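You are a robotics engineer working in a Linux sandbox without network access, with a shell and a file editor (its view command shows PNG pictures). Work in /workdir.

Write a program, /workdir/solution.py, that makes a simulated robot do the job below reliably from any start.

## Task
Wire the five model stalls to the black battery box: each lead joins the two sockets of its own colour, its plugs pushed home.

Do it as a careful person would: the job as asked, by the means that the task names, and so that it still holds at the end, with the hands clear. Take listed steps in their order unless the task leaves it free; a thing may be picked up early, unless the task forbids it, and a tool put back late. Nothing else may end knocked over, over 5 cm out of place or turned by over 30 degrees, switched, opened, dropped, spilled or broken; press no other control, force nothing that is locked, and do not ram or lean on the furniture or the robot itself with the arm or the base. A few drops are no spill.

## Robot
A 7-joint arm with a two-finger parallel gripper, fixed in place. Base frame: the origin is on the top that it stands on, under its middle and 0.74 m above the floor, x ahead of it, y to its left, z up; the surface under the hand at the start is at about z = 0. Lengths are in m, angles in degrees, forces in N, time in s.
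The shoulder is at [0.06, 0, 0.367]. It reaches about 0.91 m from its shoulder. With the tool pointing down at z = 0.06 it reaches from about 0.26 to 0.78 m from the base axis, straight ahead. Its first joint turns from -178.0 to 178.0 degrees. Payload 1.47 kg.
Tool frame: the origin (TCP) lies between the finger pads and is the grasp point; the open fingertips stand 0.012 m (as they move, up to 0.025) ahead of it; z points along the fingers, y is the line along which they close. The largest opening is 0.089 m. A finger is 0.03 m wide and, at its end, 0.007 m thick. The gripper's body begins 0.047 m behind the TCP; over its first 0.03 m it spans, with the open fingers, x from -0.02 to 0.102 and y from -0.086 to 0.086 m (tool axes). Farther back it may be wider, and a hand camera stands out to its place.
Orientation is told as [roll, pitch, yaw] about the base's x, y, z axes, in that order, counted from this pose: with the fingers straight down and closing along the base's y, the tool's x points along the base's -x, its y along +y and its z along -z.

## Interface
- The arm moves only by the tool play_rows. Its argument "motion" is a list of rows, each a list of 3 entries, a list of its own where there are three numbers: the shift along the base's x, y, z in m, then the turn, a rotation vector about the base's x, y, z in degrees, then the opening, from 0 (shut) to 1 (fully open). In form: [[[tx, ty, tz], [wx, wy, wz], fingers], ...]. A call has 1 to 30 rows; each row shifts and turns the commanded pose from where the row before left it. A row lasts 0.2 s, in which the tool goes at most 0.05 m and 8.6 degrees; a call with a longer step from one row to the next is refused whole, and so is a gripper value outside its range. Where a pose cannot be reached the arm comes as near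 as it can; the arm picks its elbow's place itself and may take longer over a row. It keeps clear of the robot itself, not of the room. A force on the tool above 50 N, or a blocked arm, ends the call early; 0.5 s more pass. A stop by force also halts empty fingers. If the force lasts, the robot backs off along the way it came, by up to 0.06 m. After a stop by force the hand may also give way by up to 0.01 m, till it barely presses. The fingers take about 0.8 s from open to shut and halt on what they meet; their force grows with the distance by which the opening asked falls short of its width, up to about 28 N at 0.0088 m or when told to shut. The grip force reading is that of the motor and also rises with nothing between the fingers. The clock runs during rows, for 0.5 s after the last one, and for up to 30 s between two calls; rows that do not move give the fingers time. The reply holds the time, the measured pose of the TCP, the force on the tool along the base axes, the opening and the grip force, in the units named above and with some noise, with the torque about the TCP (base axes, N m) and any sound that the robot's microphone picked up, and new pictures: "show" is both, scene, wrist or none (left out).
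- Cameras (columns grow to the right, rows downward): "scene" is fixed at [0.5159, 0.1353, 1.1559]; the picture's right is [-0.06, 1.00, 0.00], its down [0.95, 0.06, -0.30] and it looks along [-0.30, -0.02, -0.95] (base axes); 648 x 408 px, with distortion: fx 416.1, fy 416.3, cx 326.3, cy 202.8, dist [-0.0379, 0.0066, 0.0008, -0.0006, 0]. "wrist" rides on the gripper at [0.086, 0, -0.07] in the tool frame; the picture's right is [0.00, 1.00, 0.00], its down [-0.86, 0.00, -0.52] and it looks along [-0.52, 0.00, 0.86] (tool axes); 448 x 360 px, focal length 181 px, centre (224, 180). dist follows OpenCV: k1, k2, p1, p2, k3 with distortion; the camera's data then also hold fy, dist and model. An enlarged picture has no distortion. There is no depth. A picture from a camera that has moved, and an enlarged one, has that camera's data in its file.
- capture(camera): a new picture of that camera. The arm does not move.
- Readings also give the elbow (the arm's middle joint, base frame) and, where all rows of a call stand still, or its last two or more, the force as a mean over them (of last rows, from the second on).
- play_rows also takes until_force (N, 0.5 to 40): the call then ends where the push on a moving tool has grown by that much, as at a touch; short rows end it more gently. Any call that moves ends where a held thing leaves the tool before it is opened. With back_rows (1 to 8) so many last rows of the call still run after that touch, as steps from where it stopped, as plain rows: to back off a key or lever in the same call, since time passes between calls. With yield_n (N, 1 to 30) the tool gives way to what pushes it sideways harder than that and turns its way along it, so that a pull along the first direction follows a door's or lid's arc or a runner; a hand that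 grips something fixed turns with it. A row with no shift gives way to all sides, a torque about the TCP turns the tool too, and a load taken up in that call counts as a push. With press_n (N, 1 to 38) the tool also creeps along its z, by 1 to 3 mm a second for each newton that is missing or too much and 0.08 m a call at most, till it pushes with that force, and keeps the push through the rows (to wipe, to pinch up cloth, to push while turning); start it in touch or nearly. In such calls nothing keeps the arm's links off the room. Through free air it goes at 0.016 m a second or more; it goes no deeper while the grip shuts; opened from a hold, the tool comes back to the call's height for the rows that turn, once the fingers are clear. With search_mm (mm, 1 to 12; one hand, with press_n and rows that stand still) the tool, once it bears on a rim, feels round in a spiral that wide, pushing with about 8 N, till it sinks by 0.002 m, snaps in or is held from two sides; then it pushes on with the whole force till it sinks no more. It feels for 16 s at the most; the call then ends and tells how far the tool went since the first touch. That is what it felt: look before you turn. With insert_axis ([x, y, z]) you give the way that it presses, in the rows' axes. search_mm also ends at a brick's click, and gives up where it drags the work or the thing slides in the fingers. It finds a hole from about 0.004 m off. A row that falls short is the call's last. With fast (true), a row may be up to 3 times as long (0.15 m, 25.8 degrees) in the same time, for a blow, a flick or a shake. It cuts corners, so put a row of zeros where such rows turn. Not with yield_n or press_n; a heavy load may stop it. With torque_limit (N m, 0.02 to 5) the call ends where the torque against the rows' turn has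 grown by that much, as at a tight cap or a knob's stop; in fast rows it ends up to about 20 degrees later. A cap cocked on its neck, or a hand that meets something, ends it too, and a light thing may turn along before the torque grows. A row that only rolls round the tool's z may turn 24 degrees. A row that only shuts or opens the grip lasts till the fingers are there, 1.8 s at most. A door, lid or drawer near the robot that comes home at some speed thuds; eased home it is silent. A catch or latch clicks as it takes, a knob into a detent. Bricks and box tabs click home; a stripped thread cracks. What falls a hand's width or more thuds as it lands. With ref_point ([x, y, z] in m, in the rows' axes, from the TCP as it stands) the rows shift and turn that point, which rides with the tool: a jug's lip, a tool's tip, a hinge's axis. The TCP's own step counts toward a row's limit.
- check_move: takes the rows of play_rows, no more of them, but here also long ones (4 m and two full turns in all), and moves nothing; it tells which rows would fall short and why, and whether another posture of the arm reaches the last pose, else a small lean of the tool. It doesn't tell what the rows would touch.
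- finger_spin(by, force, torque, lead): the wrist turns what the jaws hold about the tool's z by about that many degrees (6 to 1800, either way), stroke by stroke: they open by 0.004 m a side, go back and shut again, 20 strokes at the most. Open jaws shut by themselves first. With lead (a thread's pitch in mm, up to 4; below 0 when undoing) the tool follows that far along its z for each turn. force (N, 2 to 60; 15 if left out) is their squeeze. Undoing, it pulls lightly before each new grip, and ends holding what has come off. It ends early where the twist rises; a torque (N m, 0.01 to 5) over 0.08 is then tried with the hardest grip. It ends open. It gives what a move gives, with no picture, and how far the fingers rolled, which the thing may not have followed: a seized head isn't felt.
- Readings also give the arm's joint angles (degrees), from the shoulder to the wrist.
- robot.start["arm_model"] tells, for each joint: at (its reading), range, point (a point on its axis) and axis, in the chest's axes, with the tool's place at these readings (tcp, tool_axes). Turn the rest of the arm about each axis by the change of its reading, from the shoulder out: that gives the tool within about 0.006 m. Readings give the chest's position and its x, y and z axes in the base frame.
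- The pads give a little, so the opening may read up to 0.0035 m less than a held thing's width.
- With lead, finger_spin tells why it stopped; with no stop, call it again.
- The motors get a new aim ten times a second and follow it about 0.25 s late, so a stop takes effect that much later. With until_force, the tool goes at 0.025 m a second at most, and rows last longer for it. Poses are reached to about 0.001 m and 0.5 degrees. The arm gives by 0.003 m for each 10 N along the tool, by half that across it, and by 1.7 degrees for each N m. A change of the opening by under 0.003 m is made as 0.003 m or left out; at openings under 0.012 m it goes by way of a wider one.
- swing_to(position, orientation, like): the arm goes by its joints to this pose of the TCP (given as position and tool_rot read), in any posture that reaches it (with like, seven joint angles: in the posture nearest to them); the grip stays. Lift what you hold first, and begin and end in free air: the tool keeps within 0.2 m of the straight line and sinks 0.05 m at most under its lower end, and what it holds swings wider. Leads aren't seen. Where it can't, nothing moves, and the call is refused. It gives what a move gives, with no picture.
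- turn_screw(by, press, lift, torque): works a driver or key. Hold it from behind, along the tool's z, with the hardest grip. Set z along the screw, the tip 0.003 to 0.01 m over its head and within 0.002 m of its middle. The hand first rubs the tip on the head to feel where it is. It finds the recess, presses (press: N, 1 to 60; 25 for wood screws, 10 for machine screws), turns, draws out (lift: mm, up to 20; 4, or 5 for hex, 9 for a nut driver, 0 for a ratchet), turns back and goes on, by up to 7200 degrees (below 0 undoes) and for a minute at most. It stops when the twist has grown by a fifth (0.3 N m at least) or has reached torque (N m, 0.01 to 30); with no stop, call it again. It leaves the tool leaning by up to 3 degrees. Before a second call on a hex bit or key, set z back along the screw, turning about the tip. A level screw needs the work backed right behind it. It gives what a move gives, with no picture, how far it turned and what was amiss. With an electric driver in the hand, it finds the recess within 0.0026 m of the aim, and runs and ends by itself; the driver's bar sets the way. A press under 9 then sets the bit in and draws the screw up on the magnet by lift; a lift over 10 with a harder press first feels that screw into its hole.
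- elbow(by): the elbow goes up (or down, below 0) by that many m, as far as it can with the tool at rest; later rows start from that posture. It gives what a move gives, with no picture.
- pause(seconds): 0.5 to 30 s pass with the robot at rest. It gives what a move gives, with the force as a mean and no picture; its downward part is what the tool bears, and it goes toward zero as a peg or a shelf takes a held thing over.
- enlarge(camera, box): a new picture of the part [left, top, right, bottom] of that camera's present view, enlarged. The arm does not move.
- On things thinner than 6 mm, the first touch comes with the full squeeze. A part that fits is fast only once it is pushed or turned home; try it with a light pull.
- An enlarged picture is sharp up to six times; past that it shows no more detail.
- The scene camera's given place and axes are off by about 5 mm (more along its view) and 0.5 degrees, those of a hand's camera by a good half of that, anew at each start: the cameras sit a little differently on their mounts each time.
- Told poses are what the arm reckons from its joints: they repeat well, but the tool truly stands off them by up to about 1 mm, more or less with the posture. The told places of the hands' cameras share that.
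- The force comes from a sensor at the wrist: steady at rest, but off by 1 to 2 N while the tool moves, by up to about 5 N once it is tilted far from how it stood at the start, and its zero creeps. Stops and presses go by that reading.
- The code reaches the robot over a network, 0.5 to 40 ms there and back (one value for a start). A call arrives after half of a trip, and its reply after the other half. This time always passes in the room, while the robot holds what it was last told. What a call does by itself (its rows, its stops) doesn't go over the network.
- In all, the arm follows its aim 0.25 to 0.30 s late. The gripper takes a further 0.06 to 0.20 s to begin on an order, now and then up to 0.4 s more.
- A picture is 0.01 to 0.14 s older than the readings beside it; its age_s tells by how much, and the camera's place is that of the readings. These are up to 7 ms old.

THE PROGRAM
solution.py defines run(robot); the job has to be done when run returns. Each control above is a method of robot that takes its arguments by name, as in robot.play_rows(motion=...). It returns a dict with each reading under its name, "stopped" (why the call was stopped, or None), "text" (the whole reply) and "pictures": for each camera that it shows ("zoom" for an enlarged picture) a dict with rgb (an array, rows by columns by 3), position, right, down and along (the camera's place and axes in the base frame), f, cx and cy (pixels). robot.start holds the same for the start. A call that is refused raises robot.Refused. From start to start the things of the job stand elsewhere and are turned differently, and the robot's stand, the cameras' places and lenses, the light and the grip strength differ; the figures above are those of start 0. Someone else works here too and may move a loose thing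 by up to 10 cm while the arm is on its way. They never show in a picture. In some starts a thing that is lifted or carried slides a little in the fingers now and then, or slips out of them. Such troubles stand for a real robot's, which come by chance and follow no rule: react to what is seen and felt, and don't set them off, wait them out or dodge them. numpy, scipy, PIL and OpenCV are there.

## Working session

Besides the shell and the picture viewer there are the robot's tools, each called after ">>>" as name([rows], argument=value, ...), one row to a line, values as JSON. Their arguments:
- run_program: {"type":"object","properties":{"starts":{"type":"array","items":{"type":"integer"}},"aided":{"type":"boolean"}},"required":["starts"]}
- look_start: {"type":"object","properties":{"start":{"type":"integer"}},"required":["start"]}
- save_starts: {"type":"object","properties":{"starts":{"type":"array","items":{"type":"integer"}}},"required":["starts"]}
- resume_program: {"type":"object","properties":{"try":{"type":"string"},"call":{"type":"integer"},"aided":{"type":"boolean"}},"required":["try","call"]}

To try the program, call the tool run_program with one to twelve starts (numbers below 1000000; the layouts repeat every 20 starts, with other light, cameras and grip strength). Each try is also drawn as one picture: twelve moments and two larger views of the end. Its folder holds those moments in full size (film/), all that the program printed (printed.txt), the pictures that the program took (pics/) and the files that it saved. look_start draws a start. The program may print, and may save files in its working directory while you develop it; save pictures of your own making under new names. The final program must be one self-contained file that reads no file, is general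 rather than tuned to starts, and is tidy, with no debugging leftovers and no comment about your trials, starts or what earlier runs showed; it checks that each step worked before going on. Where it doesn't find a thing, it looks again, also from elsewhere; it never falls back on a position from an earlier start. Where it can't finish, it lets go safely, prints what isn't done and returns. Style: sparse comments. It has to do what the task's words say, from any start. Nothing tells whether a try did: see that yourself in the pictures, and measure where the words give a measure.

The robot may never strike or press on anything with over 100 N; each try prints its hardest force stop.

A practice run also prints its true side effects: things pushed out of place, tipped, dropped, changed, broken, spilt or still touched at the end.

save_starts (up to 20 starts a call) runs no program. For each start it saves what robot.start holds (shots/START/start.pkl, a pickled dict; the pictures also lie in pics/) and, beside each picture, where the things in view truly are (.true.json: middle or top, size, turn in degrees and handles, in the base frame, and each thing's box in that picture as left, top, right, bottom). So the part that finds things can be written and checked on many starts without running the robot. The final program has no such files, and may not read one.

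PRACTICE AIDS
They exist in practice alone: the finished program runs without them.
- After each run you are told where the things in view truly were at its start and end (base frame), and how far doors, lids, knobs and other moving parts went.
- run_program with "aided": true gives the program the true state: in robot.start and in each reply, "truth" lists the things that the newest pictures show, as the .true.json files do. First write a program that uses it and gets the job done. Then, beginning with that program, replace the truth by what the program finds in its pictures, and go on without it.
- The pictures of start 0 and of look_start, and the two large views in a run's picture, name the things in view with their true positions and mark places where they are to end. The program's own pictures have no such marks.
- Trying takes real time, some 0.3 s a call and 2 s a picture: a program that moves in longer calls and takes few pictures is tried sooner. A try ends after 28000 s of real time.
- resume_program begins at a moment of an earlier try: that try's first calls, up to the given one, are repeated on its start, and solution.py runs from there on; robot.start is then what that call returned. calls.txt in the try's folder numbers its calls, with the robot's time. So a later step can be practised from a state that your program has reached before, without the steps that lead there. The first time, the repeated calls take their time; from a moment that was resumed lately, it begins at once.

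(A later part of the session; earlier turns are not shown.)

```bash
cd /workdir && cat src/job.py
```

```text
HIGH = 0.25
CARRY = 0.19
CORD = 0.33
DEPTH = 0.01
OPEN_WIDTH = 0.026
WORK = 30.0
DIRECT = (30.0, 36.0, 42.0, 48.0, 54.0)
FROM_ABOVE = (75.0, 60.0, 90.0, 110.0, -90.0, -70.0, -110.0)

# How a plug sits in the hand: its middle in the tool frame, and its pin's angle from the tool's z toward x.
Hold = namedtuple("Hold", "centre angle")


def hold_at(angle, ahead=None):
    """The hold in which the fingers just clear the ground, their ends that far ahead of the plug's middle.

    Left to itself it is the deepest hold in which they also clear the socket's face.
    """
    sin, cos = np.sin(np.radians(angle)), np.cos(np.radians(angle))
    along, up = np.array([sin, 0, cos]), np.sign(sin) * np.array([cos, 0, -sin])
    if ahead is None:
        ahead = 0.0095 - 0.015 * abs(sin)
    return Hold(0.0245 * UP - ahead * along - (0.015 * abs(cos) - 0.0053) * up, angle)


def hand_pose(hold, centre, axis):
    """Where the hand is when it holds a plug that lies so: place, side and lean."""
    swing = np.degrees(np.arccos(-axis[..., 2]))
    side, lean = (bearing(axis), swing - hold.angle) if hold.angle > 0 else (bearing(-axis), -swing - hold.angle)
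    return centre - tool_axes(side, lean) @ hold.centre, side, lean


def over_socket(hold, hole, side, height):
    """The hand's place when the pin's tip is that high over the hole."""
    return hole + (TIP + height) * UP - tool_axes(side, -hold.angle) @ hold.centre


def lifted(place, z):
    place = np.array(place)
    place[..., 2] = np.maximum(place[..., 2], z)
    return place


def ways(start, ends, anchor, top=CARRY):
    """Up, across and down from one pose (place, side, lean) to each of several: places and turns, steps by ways.

    The ways bulge outward where the wrist would come near the robot's column, and stay within the cord's length.
    """
    share = np.r_[0, 0, np.linspace(0, 1, 11), 1, 1, 1][:, None]
    turns = tool_axes(start[1] + share * (ends[1] - start[1]), start[2] + share * (ends[2] - start[2]))
    places = lifted(start[0] + share[..., None] * (ends[0] - start[0]), top)
    wrist = places - 0.25 * turns[..., 2] - [0.06, 0, 0]
    bulge = np.sqrt(np.clip(0.28 ** 2 - wrist[..., 1] ** 2, 0, None)) - wrist[..., 0]
    places[2:-2, :, 0] += np.where(np.abs(wrist[..., 1]) < 0.28, np.clip(bulge, 0, 0.14), 0)[2:-2]
    places[-3] = (places[-4] + places[-2]) / 2
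    places[0], places[1], places[-1] = start[0] + 0.03 * UP, lifted(start[0], 0.7 * top), ends[0]
    if anchor is not None:
        out = places[1:-2, :, :2] - anchor[:2]
        limit = np.sqrt(CORD ** 2 - (places[1:-2, :, 2:] - anchor[2]) ** 2)
        places[1:-2, :, :2] -= out * np.clip(1 - limit / np.linalg.norm(out, axis=2, keepdims=True), 0, 1)
    return places, turns


class Job:
    def __init__(self, robot):
        self.robot = robot
        self.arm = Arm(robot)
        self.mount = np.zeros(6)
        self.wide = View(robot.start["pictures"]["wrist"], self.arm.tcp, self.arm.axes, self.arm.opening, self.mount)
        self.shut_hand, self.open_hand = hand_points(0.018), hand_points(OPEN_WIDTH)
        self.pose = self.terrain = None
        self.sockets, self.seated = {}, set()
        self.loose = {colour: [] for colour in COLOURS}
        self.cords, self.expected = {}, {}

    # Moving and looking

    def rise(self):
        arm = self.arm
        for _ in range(3):
            if arm.place[2] > HIGH - 0.005 or arm.line(lifted(arm.place, HIGH)):
                return
            arm.line(arm.place + 0.03 * (UP + unit(arm.place * [1, 1, 0])))
        raise Stuck("the hand cannot be raised")

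    def goto(self, place, turn, q):
        """Takes the empty hand up, across by the joints and down again."""
        arm = self.arm
        self.rise()
        top = lifted(place, HIGH)
        q = arm.kin.follow(q[None], top[None], turn[None], 12)[0][0]
        if not arm.swing(top, turn, q):
            middle = arm.kin.forward(0.5 * (arm.q + q)[None])
            arm.swing(lifted(middle[0][0], HIGH + 0.1), middle[1][0], 0.5 * (arm.q + q))
            if not arm.swing(top, turn, q):
                return False
        return top[2] == place[2] or arm.line(place)

    def put_camera(self, spot, sides, lean, offset=0.0):
        """Brings the hand camera `offset` from the spot, toward the easiest of these sides."""
        sides = np.array(sides, float)
        turns = tool_axes(sides, lean)
        places = spot + offset * heading(sides) - turns @ LENS
        q, cost = self.arm.kin.postures(places, turns)
        cost += 0.25 * np.abs(q - self.arm.q).max(2)
        cost += 20 * np.clip(0.26 - np.linalg.norm((places - 0.25 * turns[:, :, 2])[:, :2] - [0.06, 0], axis=1), 0, 1)
        if self.terrain:
            cost += [np.inf if self.terrain.sink(self.open_hand, p, t)[0] > -0.03 else 0 for p, t in zip(places, turns)]
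        for k in np.argsort(cost.min(0))[:4]:
            if np.isfinite(cost[:, k].min()) and self.goto(places[k], turns[k], q[cost[:, k].argmin(), k]):
                return
        raise Stuck("the camera cannot be brought there")

    def view(self, around=None, zoom=1.0):
        arm, wide = self.arm, self.wide
        if around is None:
            picture = self.robot.capture(camera="wrist")["pictures"]["wrist"]
        else:
            size = np.array(wide.rgb.shape[1::-1])
            box = np.round(size / zoom)
            middle = wide.project(wide.tcp + wide.tool @ arm.axes.T @ (around - arm.tcp))
            corner = np.clip(np.round(middle - box / 2), 0, size - box)
            picture = self.robot.enlarge(camera="wrist", box=[int(x) for x in (*corner, *(corner + box))])
            picture = picture["pictures"]["zoom"]
        return View(picture, arm.tcp, arm.axes, arm.opening, self.mount)

    def stereo(self, around, zoom, afresh=False):
        """Two enlarged views of a place, a hand's length apart: aslant, or `afresh` from above and another side."""
        arm = self.arm
        arm.set_width(0.0887)
        if afresh:
            sides = side_and_lean(arm.turn)[0] + np.array([-120, -90, -60, 60, 90, 120])
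            self.put_camera(np.array([*around[:2], 0.36]), sides, 16.0, 0.02)
        else:
            self.put_camera(np.array([*around[:2], 0.34]), np.arange(-165, 180, 30), 0.0, 0.12)
        middle, views = arm.place.copy(), []
        for way in (-1, 1):
            arm.line(middle + way * 0.08 * arm.turn[:, 1])
            views.append(self.view(np.array([*around[:2], 0.02]), zoom))
        return views

    # The model

    def holes(self):
        return placed(HOLES, self.pose)

    def redraw(self, but=None):
        self.terrain.build(self.pose, self.seated, [p for plugs in self.loose.values() for p in plugs if p is not but])

    def survey(self):
        views = []
        for spot, sides, lean in (((0.28, 0.14, 0.43), (120, 135), 31), ((0.4, 0.27, 0.46), (65, 80), 40),
                                  ((0.4, -0.27, 0.46), (-65, -80), 40), ((0.28, -0.1, 0.43), (-120, -135), 31)):
            self.put_camera(np.array(spot), sides, lean)
            views.append(self.view())
        self.pose, score = find_model(views)
        log('model', self.pose, score)  # DEV
        if score < 0.35:
            raise Stuck("the model is not to be seen")
        self.terrain = Terrain(views, self.pose)
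        return views

    def calibrate(self, views):
        """Finds the camera's true mount and the model's exact pose from the sockets."""
        middle = placed(np.array([-0.03, 0, 0.03]), self.pose)
        for side in (-75, 75):
            self.put_camera(middle + 0.11 * heading(side) + 0.29 * UP, (side - 15, side, side + 15), 0.0)
            views.append(self.view(middle, 1.8))
        sights = sight_holes(views, self.pose, 0.012)
        if len(sights) < 15:
            raise Stuck("too few sockets are seen")

        def residual(x):
            for view in views:
                view.set_mount(x[:6])
            weights = [[1 / max(0.0003, 0.3 * v.depth(middle) / v.f)] for v, _, _ in sights]
            return np.r_[(misses(sights, placed(HOLES, x[6:])) * weights).ravel(), x[:3] / 0.003, x[3:6] / 0.005]

        x = least_squares(residual, np.r_[self.mount, self.pose], loss="soft_l1", x_scale=0.001).x
        log('calibrate', len(sights), x, np.percentile(np.abs(residual(x)), [50, 90, 100]))  # DEV
        self.mount, self.pose = x[:6], x[6:]
        for view in views + [self.wide]:
            view.set_mount(self.mount)
        rings = self.holes()[:, None] + 0.0095 * heading(np.arange(0.0, 360.0, 20.0))
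        shares = np.array([plan_view(views, lambda v: v.tints[c], rings).mean(1) for c in COLOURS])
        box, stall = (linear_sum_assignment(-shares[:, k:k + 5])[1] + k for k in (0, 5))
        self.sockets = {c: (int(b), int(s)) for c, b, s in zip(COLOURS, box, stall)}
        log('sockets', self.sockets)  # DEV

    def track(self, views, reach=0.008):
        """Corrects the model's pose by the empty sockets in the views; gives the ones that were seen."""
        sights = sight_holes(views, self.pose, reach, self.seated)
        if sights:
            def residual(x):
                weights = [[1 / (0.003 * v.depth(self.holes()[k]))] for v, k, _ in sights]
                return np.r_[(misses(sights, placed(HOLES, x)) * weights).ravel(), (x - self.pose) / [0.004, 0.004, 0.02]]

            pose = least_squares(residual, self.pose, loss="cauchy", x_scale=[1, 1, 10]).x
            good = np.linalg.norm(misses(sights, placed(HOLES, pose)), axis=1) < 0.0015
            log('track', [k for _, k, _ in sights], good.sum(), (pose - self.pose) * 1000)  # DEV
            self.pose = pose
            sights = [s for s, ok in zip(sights, good) if ok]
        return sights

    # Loose plugs

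    def usable(self, view, colour):
        """The part of a view in which this colour can only belong to a loose lead."""
        mask = view.clear.copy()
        box, stall = self.sockets[colour]
        y = HOLES[stall, 1]
        parts = [HOLES[box] + 0.0135 * heading(np.arange(0.0, 360.0, 30.0)),
                 HOLES[stall] + corners((-0.018, 0.018), (-0.018, 0.018), (-0.012, 0.001)),
                 corners((0.043, 0.06), (y - 0.028, y + 0.028), (0.016, 0.04)),
                 corners((0.042,), (y - 0.031, y + 0.031), (0.064, 0.072)).tolist()
                 + corners((0.102,), (y - 0.031, y + 0.031), (0.075, 0.084)).tolist()]
        parts += [HOLES[k] + corners((-0.009, 0.009), (-0.009, 0.009), (0, 0.036)) for k in (box, stall)
                  if k in self.seated]
        if colour == "white":
            parts.append(corners((0.044, 0.06), (-0.155, 0.155), (0.016, 0.04)))
        for part in parts:
            pixels = np.clip(view.project(placed(np.array(part), self.pose)), -5000, 5000)
            cv2.fillConvexPoly(mask, cv2.convexHull(np.int32(np.round(pixels))), 0.0)
        return mask

    def plugs_in(self, views, colour, around):
        """Notes where the views show a lead's loose plugs and its cord."""
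        plugs = find_plugs(views, colour, [self.usable(v, colour) for v in views], around, 0.24)
        plugs = [p for p in plugs if self.terrain.at(self.terrain.clutter, p.centre) < 0.035]
        log('plugs', colour, [(p.centre.round(3), round(bearing(p.axis)), round(np.degrees(p.axis[2])), round(p.match, 2), plug_error(colour, p)) for p in plugs])  # DEV
        if plugs:
            self.loose[colour] = [self.settled(p) for p in plugs[:len(self.empty(colour))]]
            self.expected[colour] = middle = np.mean([p.centre for p in self.loose[colour]], 0)
            points = grid(middle[:2] - 0.22, middle[:2] + 0.22, 0.002, BOARD + 0.002)
            self.cords[colour] = points[np.min([v.sample(v.tints[colour], points) for v in views], 0) > 0.5]
        return bool(plugs)

    def settled(self, plug):
        """The plug laid flat on the ground, if it was seen about so."""
        ground = self.terrain.at(self.terrain.ground, plug.centre + np.outer([-0.013, 0, 0.013], plug.axis))
        if np.ptp(ground) == 0 and -0.007 < plug.centre[2] - ground[0] - 0.006 < 0.003 and abs(plug.axis[2]) < 0.2:
            return Plug(np.array([*plug.centre[:2], ground[0] + 0.006]), heading(bearing(plug.axis)), plug.match)
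        return plug

    def empty(self, colour):
        return [k for k in self.sockets[colour] if k not in self.seated]

    def anchor(self, colour):
        """Where the cord leaves the plug that is home already, if one is."""
        for k in self.sockets[colour]:
            if k in self.seated:
                return self.holes()[k] + 0.04 * UP
        return None

    def find(self, colour):
        """Looks for the loose plugs of a lead where they should be, then farther afield."""
        aims = [self.expected[colour]] * 2 if colour in self.expected else []
        aims += list(placed(np.array([[0, y, 0] for y in (0, 0.25, -0.25)] + [[0.17, y, 0] for y in (0.17, -0.17)]
                                     + [[0, 0.42, 0], [0, -0.42, 0]]), self.pose))
        for n, aim in enumerate(aims):
            try:
                views = self.stereo(aim, 2.0 if n == 0 else 1.6, afresh=n > 0)
            except Stuck:
                continue
            if self.plugs_in(views, colour, aim):
                return self.loose[colour]
        raise Stuck(f"no loose {colour} plug is to be seen")

    # Planning

    def grasps(self, plug, hold):
        """The clear and reachable ways to take a plug so: cost, pose and posture."""
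        place, side, lean = hand_pose(hold, plug.centre, plug.axis)
        turn = tool_axes(side, lean)
        hard, soft = self.terrain.sink(self.open_hand, place, turn)
        log('grasp', hold.angle, round(side), round(lean), round(hard, 4), round(soft, 3))  # DEV
        if hard > 0.003:
            return []
        place = place + max(hard, 0) * UP
        up = np.linspace(place, lifted(place, HIGH), 4)[:, None]
        q, cost = self.arm.kin.postures(place[None], turn[None])
        best_by_wind = {q[k, 0, 6] > 0: q[k, 0] for k in np.argsort(-cost[:, 0]) if np.isfinite(cost[k, 0])}
        found = []
        for posture in best_by_wind.values():
            strain = self.arm.kin.track(posture, up, np.tile(turn, (4, 1, 1, 1)))[1][0]
            if np.isfinite(strain):
                found.append((0.5 * strain + soft + 400 * max(hard, 0), (place, side, lean), posture))
        return sorted(found, key=lambda grasp: grasp[0])

    def clear_sides(self, hold, socket):
        """The sides from which the hand can push a plug home: sides, the hand's places and costs."""
        sides = np.arange(-180.0, 180.0, 5.0)
        ends = over_socket(hold, self.holes()[socket], sides, -DEPTH)
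        hard, soft = np.array([self.terrain.sink(self.shut_hand, p, t)
                               for p, t in zip(ends, tool_axes(sides, -hold.angle))]).T
        return sides[hard < -0.001], ends[hard < -0.001], soft[hard < -0.001]

    def carries(self, start, q, hold, socket, anchor):
        """The clear and reachable ways to bring a held plug over a socket, best first: cost and poses."""
< truncated lines 302-319 >
...arange(0.0, 360.0, 30.0)) for r in (0.014, 0.028)])
        spots = spots[(terrain.at(terrain.hard, floor) == np.float32(spots[:, 2:])).all(1)]
        for c, cord in self.cords.items():
            if c != colour and len(self.empty(c)) and len(cord):
                spots = spots[cKDTree(cord[:, :2]).query(spots[:, :2])[0] > 0.022]
        return spots + 0.006 * UP

    def shifts(self, colour, hold, work, socket, other):
        """Ways to lay the held plug down where it can be gripped in the hold `work`, best first."""
        terrain, kin, start = self.terrain, self.arm.kin, self.here()
        spots = self.free_spots(colour, other)
        bend = np.tile(np.arange(-75.0, 76.0, 15.0), len(spots))
        spots = np.repeat(spots, 11, 0)
        axes = heading(bearing(spots - other) + bend)
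        places, sides, leans = hand_pose(work, spots, axes)
        turns = tool_axes(sides, leans)
        hard, soft = np.reshape([terrain.sink(self.open_hand[::5], p, t) for p, t in zip(places, turns)], (-1, 2)).T
        turned = wrap(bearing(np.sign(hold.angle) * axes) - start[1])
        slack = np.clip(0.25 - np.linalg.norm((spots - other)[:, :2], axis=1), 0, 1)
        cost = (10 * soft + 2 * np.linalg.norm(spots - start[0], axis=1) + (turned / 200) ** 2 + (bend / 50) ** 2
                + (slack / 0.05) ** 2)
        keep = [k for k in np.argsort(cost) if hard[k] < 0.0005][:300]
        ready_sides, ready, ready_cost = self.clear_sides(work, socket)
        if not keep or not len(ready):
            return []
        ready_q, strain = kin.postures(ready, tool_axes(ready_sides, -work.angle))
        laid_q, laid_strain = kin.postures(places[keep], turns[keep])
        wind = np.degrees(laid_q[..., 6, None] - ready_q[..., 6].ravel())
        onward = (0.5 * (strain + 2 * ready_cost).ravel() + (wind / 150) ** 2).min(2)
        cost[keep] += (0.5 * laid_strain + onward).min(0)
        keep = np.tile(sorted(keep, key=lambda k: cost[k])[:40], 2)
        cost, turned = cost[keep], turned[keep]
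        turned[len(keep) // 2:] -= np.copysign(360, turned[len(keep) // 2:])
        cost[len(keep) // 2:] += 2
        ends, _, leans = hand_pose(hold, spots[keep], axes[keep])
        way = whole = ways(start, (ends, start[1] + turned, leans), self.anchor(colour))
        if hold.angle > 0:
            share = np.linspace(0, 1, 4)[:, None]
            whole = (np.r_[way[0], ends + share[..., None] * (places[keep] - ends)],
                     np.r_[way[1], tool_axes(sides[keep], leans + share * (90 - work.angle - leans))])
        cost += 0.3 * kin.track(self.arm.q, *whole)[1]
        cost += [np.inf if terrain.sink(self.open_hand, p, t)[0] > 0.002 else 0 for p, t in zip(ends, way[1][-1])]
        log('shifts', work.angle, [(spots[keep][k].round(3), int(bearing(axes[keep][k])), int(bend[keep][k]), int(turned[k]), round(cost[k], 1)) for k in np.argsort(cost)[:1]])  # DEV
        return [(cost[k], list(zip(way[0][:, k], way[1][:, k]))) for k in np.argsort(cost) if np.isfinite(cost[k])]

    def direct_plan(self, plug, socket, anchor, most):
        """The cheapest grasp, up to that cost, from which the plug goes straight to the socket."""
        best = None
        for angle in DIRECT:
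            hold, extra = hold_at(angle), (angle - WORK) / 15
            for cost, pose, q in self.grasps(plug, hold) if extra + 1 < most else []:
                if cost + extra + 1 < most:
                    for more, _ in self.carries(pose, q, hold, socket, anchor)[:1]:
                        if cost + extra + more < most:
                            best, most = (hold, pose, q), cost + extra + more
        log('direct', most)  # DEV
        return best

    def shifting_plan(self, plug):
        """The cheapest grasp from above."""
        plans = []
        for angle in FROM_ABOVE:
            extra = abs(angle - 75) / 60
            if not plans or min(plan[0] for plan in plans) > extra + 0.5:
                aheads = (0.009, 0.0, -0.009) if abs(angle) == 90 else (np.copysign(0.009, 90 - abs(angle)), 0.0)
                holds = [hold_at(angle, ahead) for ahead in aheads]
                plans += [(cost + extra + n, hold, pose, q) for n, hold in enumerate(holds)
                          for cost, pose, q in self.grasps(plug, hold)]
        return min(plans, key=lambda plan: plan[0])[1:] if plans else None

    # Handling

    def here(self):
        return (self.arm.place, *side_and_lean(self.arm.turn))

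    def sight(self, colour, plug, zoom=2.5, rise=0.0005):
        """The plug's pose from one close view, its slope taken as known and its height as known to `rise`."""
        view = self.view(plug.centre, zoom)
        patch = Patch(view, view.tints[colour], self.usable(view, colour), plug.centre)
        seen = fit_plug([patch], plug.centre, plug.axis, (0.02, 0.02, rise, 1.0, 0.01), (0.006, 0.003, 0.0012))
        log('sight', ((seen.centre - plug.centre) * 1000).round(1), round(wrap(bearing(seen.axis) - bearing(plug.axis))), round(seen.match, 2), plug_error(colour, seen))  # DEV
        if seen.match < 0.4:
            raise Stuck(f"the {colour} plug is no longer where it was seen")
        return seen

    def close_on(self, plug, hold, over):
        """Comes down on a plug from that height, feels for the ground and shuts; gives the hold it got."""
        arm = self.arm
        place, side, lean = hand_pose(hold, plug.centre, plug.axis)
        turn = tool_axes(side, lean)
        hard = self.terrain.sink(self.open_hand, place, turn)[0]
        if hard > 0.004:
            raise Stuck("there is no room round the plug")
        low = place + max(hard, 0) * UP
        if not arm.play([(low + z * UP, turn) for z in sorted({over, min(over, 0.007)})[::-1]], step=0.015):
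            raise Stuck("the hand was stopped over the plug")
        touched = not arm.line(low - 0.003 * UP, step=0.002, until_force=3)
        arm.line(arm.place + 0.0008 * UP if touched else low)
        log('touch', touched, ((arm.tcp - place) * 1000).round(1))  # DEV
        if not 0.0095 < arm.fingers(0.0) < 0.0135:
            raise Stuck("the fingers missed the plug")
        short = arm.tcp[2] - place[2]
        return hold._replace(centre=hold.centre - short * turn[2]) if short > 0.002 else hold

    def pick(self, colour, plug, hold, pose, q):
        self.arm.set_width(OPEN_WIDTH)
        if not self.goto(pose[0] + 0.06 * UP, tool_axes(*pose[1:]), q):
            raise Stuck(f"the hand cannot be brought over the {colour} plug")
        return self.close_on(self.sight(colour, plug), hold, 0.03)

    def regrip(self, colour, hold, work):
        """Sets the plug down and, with the fingers kept close beside it, tilts the hand to the hold `work`."""
        arm = self.arm
        axis = heading(side_and_lean(arm.turn)[0])
        plug = Plug(arm.place + arm.turn @ hold.centre, axis * np.sign(hold.angle), 1.0)
        plug.centre[2] = self.terrain.at(self.terrain.ground, plug.centre) + 0.006
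        self.expected[colour] = plug.centre
        if not arm.line(arm.place - 0.014 * UP, step=0.002, until_force=2.5):
            arm.line(arm.place + 0.0005 * UP)
        if hold.angle < 0:
            raise Stuck(f"the {colour} plug was laid down to be taken the other way round")
        arm.fingers(0.0132)
        poses = [hand_pose(hold_at(a, 0.015 * np.sin(np.radians(a)) - 0.002), plug.centre + 0.001 * UP, axis)
                 for a in np.linspace(min(hold.angle, 90), work.angle, 6)]
        if not arm.play([(place, tool_axes(side, lean)) for place, side, lean in poses]):
            raise Stuck("the hand was stopped as it tilted")
        held_log(self, colour, 'tilted')  # DEV
        seen = self.sight(colour, plug, 3.0, 0.02)
        shift = seen.centre - plug.centre
        if abs(wrap(bearing(seen.axis) - bearing(axis))) > 17 or np.linalg.norm(shift) > 0.013:
            raise Stuck(f"the {colour} plug sprang away")
        seen = self.sight(colour, plug, 3.0)
        arm.set_width(0.0165)
        return self.close_on(plug._replace(centre=plug.centre + (seen.centre - plug.centre) @ axis * axis), work, 0.002)

    def let_go(self):
        self.arm.fingers(0.02)
        self.rise()

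    def run_way(self, colour, options, short):
        """Follows the best way that is in the arm's reach, ending that much above its end."""
        arm = self.arm
        for k in sorted({*range(4), *range(4, 24, 3)}):
            if k < len(options) and arm.in_reach(options[k][1]):
                *poses, (place, turn) = options[k][1]
                done = arm.play(poses + [(place + short * UP, turn)] if short else poses)
                if arm.opening < 0.009:
                    self.expected[colour] = arm.tcp * [1, 1, 0]
                    raise Stuck(f"the {colour} plug slipped out of the fingers")
                if not done:
                    raise Stuck("the arm was stopped on its way")
                return True
        return False

    def push_home(self, touch):
        """Feels the pin into the hole and pushes till the plug has snapped in and goes no farther."""
        arm = self.arm
        arm.heard = ""
        arm.line(touch - 0.006 * UP, step=0.002, until_force=6)
        log('contact', ((arm.tcp - touch) * 1000).round(1), arm.heard)  # DEV
        if arm.tcp[2] > touch[2] - 0.0025:
            reply = arm.still(10, press_n=10, search_mm=5, insert_axis=[0, 0, -1])
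            arm.rebase()
            log('search', ((arm.tcp - touch) * 1000).round(1), arm.heard, str(reply["stopped"])[:90])  # DEV
        force = 16
        while force < 40:
            before, snapped = arm.tcp[2], "snap" in arm.heard
            arm.line(np.array([*arm.place[:2], touch[2] - 0.014 - force / 4000]), step=0.001, until_force=force)
            arm.rebase()
            log('push', force, ((arm.tcp - touch) * 1000).round(1), arm.heard)  # DEV
            if snapped and before - arm.tcp[2] < 0.0007:
                return True
            force += 2 if "snap" in arm.heard else 10
        return "snap" in arm.heard

    def plug_in(self, colour, hold, socket):
        """From high over the socket; true if the plug is home, else the hand is up again with it."""
        arm = self.arm
        sights = self.track([self.view(self.holes()[socket], 1.6)])
        held_log(self, colour, 'high')  # DEV
        side = side_and_lean(arm.turn)[0]
        if not arm.line(over_socket(hold, self.holes()[socket], side, 0.05)):
            raise Stuck("the hand was stopped over the socket")
        self.track([self.view(self.holes()[socket], 1.6)])
        touch = over_socket(hold, self.holes()[socket], side, 0.0)
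        if not arm.play([(touch + 0.02 * UP, arm.turn), (touch + 0.007 * UP, arm.turn)], step=0.015):
            raise Stuck("the hand was stopped over the socket")
        held_log(self, colour, 'prepush')  # DEV
        home = self.push_home(touch)
        held_log(self, colour, 'pushed')  # DEV
        if not home:
            arm.line(touch + 0.03 * UP, step=0.004)
        return home

    def step(self, colour, tries):
        """Takes one loose plug of a lead to its socket."""
        plugs = sorted(self.find(colour), key=lambda p: np.linalg.norm(p.centre[:2] - self.pose[:2]))
        plug, holes, anchor = plugs[0], self.holes(), self.anchor(colour)
        other = anchor if anchor is not None else plugs[1].centre if plugs[1:] else plug.centre - 0.1 * plug.axis
        # The first plug lies well for any socket, so it goes to the one that is hemmed in more.
        socket = min(self.empty(colour), key=lambda k: 0.1 * (abs(SLOTS[k % 5]) == 2) + 0.1 * np.linalg.norm(holes[k] - other))
        self.redraw(but=plug)
        plan = self.direct_plan(plug, socket, anchor, 7.0 + 4 * tries)
        ready = plan is not None
        plan = plan or self.shifting_plan(plug)
        if plan is None:
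            raise Stuck(f"the {colour} plug lies out of the fingers' reach")
        log('plan', socket, ready, plan[0].angle, np.degrees(plan[2]).round())  # DEV
        hold = self.pick(colour, plug, *plan)
        held_log(self, colour, 'gripped')  # DEV
        for _ in range(3):
            if ready and self.run_way(colour, self.carries(self.here(), self.arm.q, hold, socket, anchor), 0):
                if self.plug_in(colour, hold, socket):
                    self.seated.add(socket)
                    self.loose[colour] = []
                    away = other - holes[socket]
                    self.expected[colour] = holes[socket] + away * min(1, 0.25 / np.linalg.norm(away))
                    return
                print(f"the {colour} plug did not go home")
            options = []
            for work in map(hold_at, (WORK, 42.0)):
                if not options or options[0][0] > 5:
                    more = self.shifts(colour, hold, work, socket, other)
                    if more and (not options or more[0][0] + 1 < options[0][0]):
                        options, chosen = more, work
            if not self.run_way(colour, options, 0.01):
                break
            ready, hold = True, self.regrip(colour, hold, chosen)
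            held_log(self, colour, 'regripped')  # DEV
        raise Stuck(f"the arm finds no way with the {colour} plug")

    def order(self):
        """Board by board, the lead nearest to the model first, so that none is dragged over another."""
        across = {c: unplaced(self.expected[c], self.pose)[1] if c in self.expected else 1.0 for c in COLOURS}
        crowd = {c: sum(y * across[c] > 0 for y in across.values()) for c in COLOURS}
        return sorted(COLOURS, key=lambda c: (crowd[c], abs(across[c])))

    def work(self):
        self.calibrate(self.survey())
        for board in sorted(self.terrain.boards, key=lambda b: -b[:, 1].mean()):
            middle = np.array([*board.mean(0), 0.0])
            for afresh in (False, True):
                views = self.stereo(middle, 1.6, afresh)
                for colour in COLOURS:
                    if len(self.loose[colour]) < 2:
                        self.plugs_in(views, colour, middle)
                here = [c for c in self.expected if np.linalg.norm(self.expected[c] - middle) < 0.2]
                if len(here) >= round(cv2.contourArea(np.float32(board)) / 0.025):
                    break
        for colour in self.order():
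            tries = 0
            while self.empty(colour) and tries < 4:
                log('=====', colour, self.arm.state['time'])  # DEV
                try:
                    self.step(colour, tries)
                except Stuck as trouble:
                    tries += 1
                    print(trouble)
                    log('STUCK', trouble)  # DEV
                self.let_go()


def run(robot):
    robot = Spy(robot)  # DEV
    job = Job(robot)
    job.work()
    job.stereo(np.array([*job.pose[:2], 0]), 1.8)  # DEV
    final_log(job)  # DEV
    print("seated", len(job.seated))
```

```bash
cd /workdir && sed -n 298,322p src/job.py; cat src/kin.py src/arm.py src/world.py
```

```text
        return sides[hard < -0.001], ends[hard < -0.001], soft[hard < -0.001]

    def carries(self, start, q, hold, socket, anchor):
        """The clear and reachable ways to bring a held plug over a socket, best first: cost and poses."""
        sides, ends, soft = self.clear_sides(hold, socket)
        if not len(sides):
            return []
        turned = (sides - start[1]) % 360
        turned, ends, soft = np.r_[turned, turned - 360], np.r_[ends, ends], np.r_[soft, soft]
        places, turns = ways(start, (ends, start[1] + turned, -hold.angle), anchor)
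        strain = self.arm.kin.track(q, places, turns)[1]
        cost = 0.5 * strain + soft + (turned / 150) ** 2
        log('carries', socket, [(int(wrap(start[1] + turned[k])), int(turned[k]), round(cost[k], 1), round(soft[k], 1)) for k in np.argsort(cost)[:2]])  # DEV
        return [(cost[k], list(zip(places[:, k], turns[:, k]))) for k in np.argsort(cost) if np.isfinite(cost[k])]

    def free_spots(self, colour, other):
        """Places on bare ground, about as far from the lead's other end as leaves its cord at ease."""
        terrain = self.terrain
        spots = grid(other[:2] - 0.3, other[:2] + 0.31, 0.025, 0).reshape(-1, 3)
        spots = spots[np.abs(np.linalg.norm((spots - other)[:, :2], axis=1) - 0.235) < 0.06]
        spots[:, 2] = terrain.at(terrain.ground, spots)
        floor = spots[:, None] + np.vstack([r * heading(np.arange(0.0, 360.0, 30.0)) for r in (0.014, 0.028)])
        spots = spots[(terrain.at(terrain.hard, floor) == np.float32(spots[:, 2:])).all(1)]
        for c, cord in self.cords.items():
            if c != colour and len(self.empty(c)) and len(cord):
from collections import namedtuple

import numpy as np
import cv2
from scipy.optimize import least_squares, linear_sum_assignment
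from scipy.spatial import cKDTree
from scipy.spatial.transform import Rotation

UP = np.array([0.0, 0.0, 1.0])
TOOL_DOWN = np.diag([-1.0, 1.0, -1.0])
POLE = np.array([-0.10, 0.168])


def unit(v):
    return v / np.linalg.norm(v, axis=-1, keepdims=True)


def heading(deg):
    a = np.radians(deg)
    return np.stack([np.cos(a), np.sin(a), np.zeros_like(a)], -1)


def bearing(v):
    return np.degrees(np.arctan2(v[..., 1], v[..., 0]))


def wrap(deg):
    return (deg + 180.0) % 360.0 - 180.0


def tool_axes(side, lean):
    """Hand with its camera toward the bearing `side`, the fingers swung that way by `lean`."""
    angles = np.stack(np.broadcast_arrays(lean, side - 180.0), -1)
    turns = Rotation.from_euler("yz", angles.reshape(-1, 2), degrees=True).as_matrix() @ TOOL_DOWN
    return turns.reshape(angles.shape[:-1] + (3, 3))


def side_and_lean(turn):
    side = bearing(np.cross(UP, turn[:, 1]))
    return side, np.degrees(np.arctan2(turn[:, 2] @ heading(side), -turn[2, 2]))


class Kinematics:
    def __init__(self, start):
        model = start["arm_model"]
        chest = np.array(start["chest position"])
        self.zero = np.radians(model["at"])
        self.low, self.high = np.radians(model["range"]).T
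        self.points = np.array(model["point"]) + chest
        self.axes = unit(np.array(model["axis"]))
        self.tcp = np.array(model["tcp"]) + chest
        self.tool = np.array(model["tool_axes"]).T
        self.skew = np.array([np.cross(np.eye(3), a) for a in self.axes])

    def forward(self, q):
        n = len(q)
        rot, shift = np.tile(np.eye(3), (n, 1, 1)), np.zeros((n, 3))
        points, axes = np.empty((n, 7, 3)), np.empty((n, 7, 3))
        for j in range(7):
            points[:, j] = rot @ self.points[j] + shift
            axes[:, j] = rot @ self.axes[j]
            a = (q[:, j] - self.zero[j])[:, None, None]
            k = self.skew[j]
            rot = rot @ (np.eye(3) + np.sin(a) * k + (1 - np.cos(a)) * (k @ k))
            shift = points[:, j] - rot @ self.points[j]
        return rot @ self.tcp + shift, rot @ self.tool, points, axes

    def follow(self, q, places, turns, rounds, settle=0.0):
        """Joints near q that reach the poses, and by how much they miss."""
        for k in range(rounds + 1):
            tcp, rot, points, axes = self.forward(q)
            twist = Rotation.from_matrix(turns @ rot.transpose(0, 2, 1)).as_rotvec()
            error = np.hstack([places - tcp, 0.2 * twist])
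            if k == rounds:
                return q, np.linalg.norm(error, axis=1)
            jac = np.concatenate([np.cross(axes, tcp[:, None] - points), 0.2 * axes], 2)
            room = np.minimum(q - self.low, self.high - q)
            drift = 0.5 * np.sign(self.low + self.high - 2 * q) * np.clip(0.15 - room, 0, None)
            drift[:, 2] -= settle * q[:, 2] * (k < rounds - 3)
            weighted = np.clip(room / 0.1, 0.05, 1.0)[:, :, None] * jac
            gram = jac.transpose(0, 2, 1) @ weighted + 2e-5 * np.eye(6)
            rest = error - np.einsum("nji,nj->ni", jac, drift)
            step = (weighted @ np.linalg.solve(gram, rest[:, :, None]))[:, :, 0] + drift
            step /= np.maximum(1.0, np.abs(step).max(1, keepdims=True) / 0.3)
            q = np.clip(q + step, self.low + 0.01, self.high - 0.01)

    def postures(self, places, turns):
        """Elbow-up postures for each pose, with the last joint wound three ways, and their costs."""
        wrist = places - 0.25 * turns[:, :, 2]
        out = bearing(wrist - self.points[0])
        last = wrap(out - bearing(np.cross(UP, turns[:, :, 1])))
        seeds = np.tile([0.0, 20.0, 0.0, 130.0, 0.0, 60.0, 0.0], (3, len(places), 1))
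        seeds[:, :, 0] = out
        seeds[:, :, 6] = np.clip([last, last - 360.0, last + 360.0], -160, 160)
        q, miss = self.follow(np.radians(seeds.reshape(-1, 7)), np.tile(places, (3, 1)),
                              np.tile(turns, (3, 1, 1)), 30, settle=0.15)
        return q.reshape(3, -1, 7), np.where(miss < 0.001, self.strain(q), np.inf).reshape(3, -1)

    def track(self, q, places, turns):
        """Follows several ways at once (steps by ways); gives the last joints and the worst cost of each."""
        q, cost = np.tile(q, (places.shape[1], 1)), 0.0
        for place, turn in zip(places, turns):
            q, miss = self.follow(q, place, turn, 6, settle=0.1)
            cost = np.maximum(cost, np.where(miss < 0.002, self.strain(q), np.inf))
        return q, cost

    def strain(self, q):
        """How awkward a posture is: elbow out or near the pole, joints folded, stretched or near their ends."""
        deg, joints = np.degrees(q), self.forward(q)[2]
        across = unit(np.cross(joints[:, 4] - joints[:, 0], UP))
        elbow_out = np.einsum("ni,ni->n", joints[:, 3] - joints[:, 0], across)
        to_pole = np.linalg.norm(joints[:, 2:, :2] - POLE, axis=2).min(1)
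        excess = [np.abs(elbow_out) / 0.18, np.abs(deg[:, 4]) / 120, (deg[:, 3] - 150) / 12, (22 - deg[:, 5]) / 15,
                  (np.abs(deg[:, 6]) - 160) / 15, (0.15 - to_pole) / 0.02]
        self.parts = np.clip(excess, 0, None) ** 2  # DEV
        return np.sum(np.clip(excess, 0, None) ** 2, 0)


class Stuck(Exception):
    """A step did not go as it should."""


class Arm:
    """Keeps the commanded pose and turns poses into rows."""

    def __init__(self, robot):
        self.robot = robot
        self.kin = Kinematics(robot.start)
        self.grip, self.heard = 1.0, ""
        self.note(robot.start)
        self.rebase()

    def note(self, reply):
        self.state = reply
        self.q = np.radians(reply["joint angles"])
        self.tcp = np.array(reply["position"])
        self.axes = Rotation.from_euler("xyz", reply["tool_rot"], degrees=True).as_matrix() @ TOOL_DOWN
        self.opening = reply["opening"]
        self.heard += str(reply.get("heard") or "")
        return reply

    def rebase(self):
        self.place, self.turn = self.tcp.copy(), self.axes.copy()

    def rows(self, poses, step, swing):
        rows = []
        place, turn = self.place, self.turn
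        for next_place, next_turn in poses:
            shift = next_place - place
            twist = Rotation.from_matrix(next_turn @ turn.T).as_rotvec(degrees=True)
            n = int(max(1, np.ceil(np.linalg.norm(shift) / step), np.ceil(np.linalg.norm(twist) / swing)))
            rows += [[(shift / n).tolist(), (twist / n).tolist(), self.grip]] * n
            place, turn = next_place, next_turn
        return rows

    def in_reach(self, poses):
        try:
            return not self.robot.check_move(motion=self.rows(poses, 1.0, 90.0)).get("would fall short")
        except self.robot.Refused:
            return False

    def play(self, poses, step=0.035, **options):
        """Runs through the poses; true if the last one was reached without a stop."""
        rows = self.rows(poses, step, 7.0)
        for k in range(0, len(rows), 30):
            if self.note(self.robot.play_rows(motion=rows[k:k + 30], **options))["stopped"]:
                self.rebase()
                return False
        self.place, self.turn = np.array(poses[-1][0]), poses[-1][1]
        off = Rotation.from_matrix(self.turn @ self.axes.T).magnitude()
        if np.linalg.norm(self.place - self.tcp) > 0.008 or off > 0.05:
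            self.rebase()
            return False
        return True

    def line(self, place, turn=None, **options):
        return self.play([(np.asarray(place, float), self.turn if turn is None else turn)], **options)

    def still(self, rows=1, **options):
        return self.note(self.robot.play_rows(motion=[[[0, 0, 0], [0, 0, 0], self.grip]] * rows, **options))

    def set_width(self, width):
        """The opening for the rows to come."""
        self.grip = float(np.clip(width / 0.0887, 0.0, 1.0))

    def fingers(self, width):
        self.set_width(width)
        return self.still()["opening"]

    def swing(self, place, turn, q):
        angles = Rotation.from_matrix(turn @ TOOL_DOWN).as_euler("xyz", degrees=True)
        try:
            self.note(self.robot.swing_to(position=place.tolist(), orientation=angles.tolist(),
                                          like=np.degrees(q).tolist()))
        except self.robot.Refused:
            return False
        self.rebase()
        if self.state["stopped"] or np.linalg.norm(self.tcp - place) > 0.004:
            return False
        self.place, self.turn = place.copy(), turn
        return True


BOARD = 0.014
STAND = [((-0.2, 0.133), (-0.14, 0.215), 0.10), ((-0.15, -0.05), (0.118, 0.218), 2.0),
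         ((-0.01, 0.13), (-0.07, 0.07), 2.0)]
BASE = ((-0.105, 0.105), (-0.165, 0.165), 0.016)
PARTS = ([((-0.095, -0.045), (-0.135, 0.135), 0.042)]
         + [((x - 0.016, x + 0.016), (y - 0.016, y + 0.016), z) for x, y, z in STALL_HOLES]
         + [((x, 0.10), (-0.157, 0.157), 0.0712 + 0.215 * (x - 0.044)) for x in np.arange(0.044, 0.1, 0.01)])


def skin(box, step):
    """Points on the faces of a box."""
    ticks = [np.linspace(a, b, int(np.ceil((b - a) / step)) + 1) for a, b in box]
    points = corners(*ticks)
    return points[(np.isclose(points, points[0]) | np.isclose(points, points[-1])).any(1)]


def hand_points(opening):
    """Points on the hand and the wrist, in the tool frame."""
    fingers = np.vstack([skin(box, 0.0055) for box in finger_boxes(opening)])
    lens_axes = np.array([[-0.86, 0, -0.52], [0, 1, 0], [-0.52, 0, 0.86]])
    camera = LENS + skin(((-0.0125, 0.0145), (-0.0125, 0.0125), (-0.031, -0.003)), 0.007) @ lens_axes
    stalk = np.linspace([0.09, 0, -0.095], [0.037, 0, -0.125], 8)
    rim = heading(np.arange(0.0, 360.0, 12.0))
    wrist = [r * rim + [0, 0, z] for r, z in ((0.048, -0.145), (0.05, -0.17), (0.052, -0.2), (0.08, -0.225),
                                               (0.09, -0.26), (0.08, -0.3))]
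    return np.vstack([fingers, fingers * [1, -1, 1], camera, stalk, *wrist,
                      skin(((-0.023, 0.023), (-0.052, 0.052), (-0.077, -0.047)), 0.008),
                      skin(((-0.038, 0.038), (-0.052, 0.052), (-0.145, -0.077)), 0.011),
                      skin(((-0.056, -0.033), (-0.025, 0.025), (-0.125, -0.084)), 0.01)])


class Terrain:
    """Heights of what stands on the table: `hard` must not be touched, `soft` is better avoided."""

    LOW, HIGH, CELL, TALL = np.array([-0.3, -0.9]), np.array([0.9, 0.9]), 0.002, 0.3

    def __init__(self, views, model_pose):
        step = 0.006
        points = grid(self.LOW, self.HIGH, step, BOARD)
        hue, sat, _ = cv2.split(cv2.cvtColor(plan_view(views, lambda v: np.float32(v.rgb) / 255, points),
                                             cv2.COLOR_RGB2HSV))
        near = np.linalg.norm(points[..., :2] - model_pose[:2], axis=2) < 0.6
        table_hue = np.percentile(hue[near & (sat > 0.3) & (hue > 5) & (hue < 45)], 30)
        local = np.abs(unplaced(points, model_pose))
        on_model = (local[..., 0] < BASE[0][1]) & (local[..., 1] < BASE[1][1])
        beside = near & ~on_model & (local[..., 0] < 0.24)
        self.boards = self.rectangles(beside & (hue > table_hue + 5.5) & (hue < 62) & (sat > 0.2), step)
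        clutter = np.full(hue.shape, self.TALL, np.float32)
        bare = [self.wood(v, table_hue) for v in views]
        for z in np.arange(0.2, -0.001, -0.01):
            points[..., 2] = z
            clutter[np.max([v.sample(b, points) for v, b in zip(views, bare)], 0) > 0.7] = z
        clutter[(local[..., 0] < 0.15) & (local[..., 1] < 0.21)] = 0
        clutter[(points[..., 0] < 0.16) & (np.abs(points[..., 1] - 0.0375) < 0.21)] = 0
        on_board = np.zeros(hue.shape, np.uint8)
        for board in self.boards:
            cv2.fillConvexPoly(on_board, np.int32(np.round((board - self.LOW) / step)[:, ::-1]), 1)
        clutter[on_board > 0] = 0
        clutter = cv2.morphologyEx(clutter, cv2.MORPH_OPEN, np.ones((4, 4)))
        beyond = (clutter > 0) & (points[..., 0] > 0.5)
        clutter[int(np.percentile(beyond.argmax(0)[np.abs(points[0, :, 1]) < 0.4], 70)):] = 2.0
        shape = np.int32(np.round((self.HIGH - self.LOW) / self.CELL))
        self.clutter = cv2.resize(cv2.dilate(clutter, np.ones((3, 3))), tuple(shape[::-1]))
        self.build(model_pose, [], [])

    def wood(self, view, table_hue):
        """Where a view shows the bare table or a bare board."""
        hue, sat, val = cv2.split(cv2.cvtColor(np.float32(view.rgb) / 255, cv2.COLOR_RGB2HSV))
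        most = np.full(hue.shape, table_hue + 6, np.float32)
        for board in self.boards:
            outline = np.c_[board + 0.015 * unit(board - board.mean(0)), np.full(4, BOARD)]
            cv2.fillConvexPoly(most, np.int32(np.clip(view.project(outline), -5000, 5000)), 70.0)
        return view.clear * ((hue > table_hue - 9) & (hue < most) & (sat > 0.25) & (val > 0.15))

    def rectangles(self, mask, step):
        mask = cv2.morphologyEx(np.uint8(mask), cv2.MORPH_OPEN, np.ones((2, 2)))
        mask = cv2.morphologyEx(mask, cv2.MORPH_CLOSE, np.ones((7, 7)))
        mask = cv2.morphologyEx(mask, cv2.MORPH_OPEN, np.ones((9, 9)))
        found = []
        for contour in cv2.findContours(mask, cv2.RETR_EXTERNAL, cv2.CHAIN_APPROX_NONE)[0]:
            middle, size, angle = cv2.minAreaRect(contour)
            if 0.1 < min(size) * step and max(size) * step < 0.4:
                found.append(self.LOW + step * cv2.boxPoints((middle, np.add(size, 1), angle))[:, ::-1])
        return found

    def raise_to(self, heights, outline, z):
        mask = np.zeros(heights.shape, np.uint8)
        cv2.fillConvexPoly(mask, cv2.convexHull(np.int32(16 * (outline[:, 1::-1] - self.LOW[::-1]) / self.CELL)),
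                           1, shift=4)
        np.maximum(heights, z, out=heights, where=mask > 0)

    def build(self, model_pose, seated, loose):
        """Draws the maps anew, with the sockets that hold a plug and the loose plugs."""
        self.ground = np.zeros_like(self.clutter)
        for board in self.boards:
            self.raise_to(self.ground, board, BOARD)
        self.raise_to(self.ground, placed(corners(*BASE[:2], [0]), model_pose), BASE[2])
        things = self.clutter.copy()
        for x, y, z in STAND:
            self.raise_to(things, corners(x, y, [0]), z)
        for x, y, z in PARTS:
            self.raise_to(things, placed(corners(x, y, [0]), model_pose), z)
        for plug in loose:
            body = plug.centre + BODY @ plug_frame(plug.axis)
            self.raise_to(things, body, body[:, 2].max())
        cords = np.zeros_like(things)
        square = corners((-1, 1), (-1, 1), [0])
        for hole in placed(HOLES[list(seated)], model_pose):
            self.raise_to(things, hole + 0.0075 * square, hole[2] + 0.039)
            self.raise_to(cords, hole + 0.02 * square, hole[2] + 0.08)
        self.hard = np.maximum(self.ground, things)
        wide = cv2.dilate(things, np.uint8(disc(3.5) > 0.5))
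        self.soft = np.maximum(cords, np.where(wide > 0, wide + 0.005, 0))

    def at(self, heights, points):
        index = np.int32((points[..., :2] - self.LOW) / self.CELL + 0.5)
        index = np.clip(index, 0, np.array(heights.shape) - 1)
        return heights[index[..., 0], index[..., 1]]

    def sink(self, cloud, place, turn):
        """How deep the hand would stand in the hard map, and how much of it in the soft one."""
        points = place + cloud @ turn.T
        return ((self.at(self.hard, points) - points[:, 2]).max(),
                np.clip(self.at(self.soft, points) - points[:, 2], 0, 0.02).sum())
```

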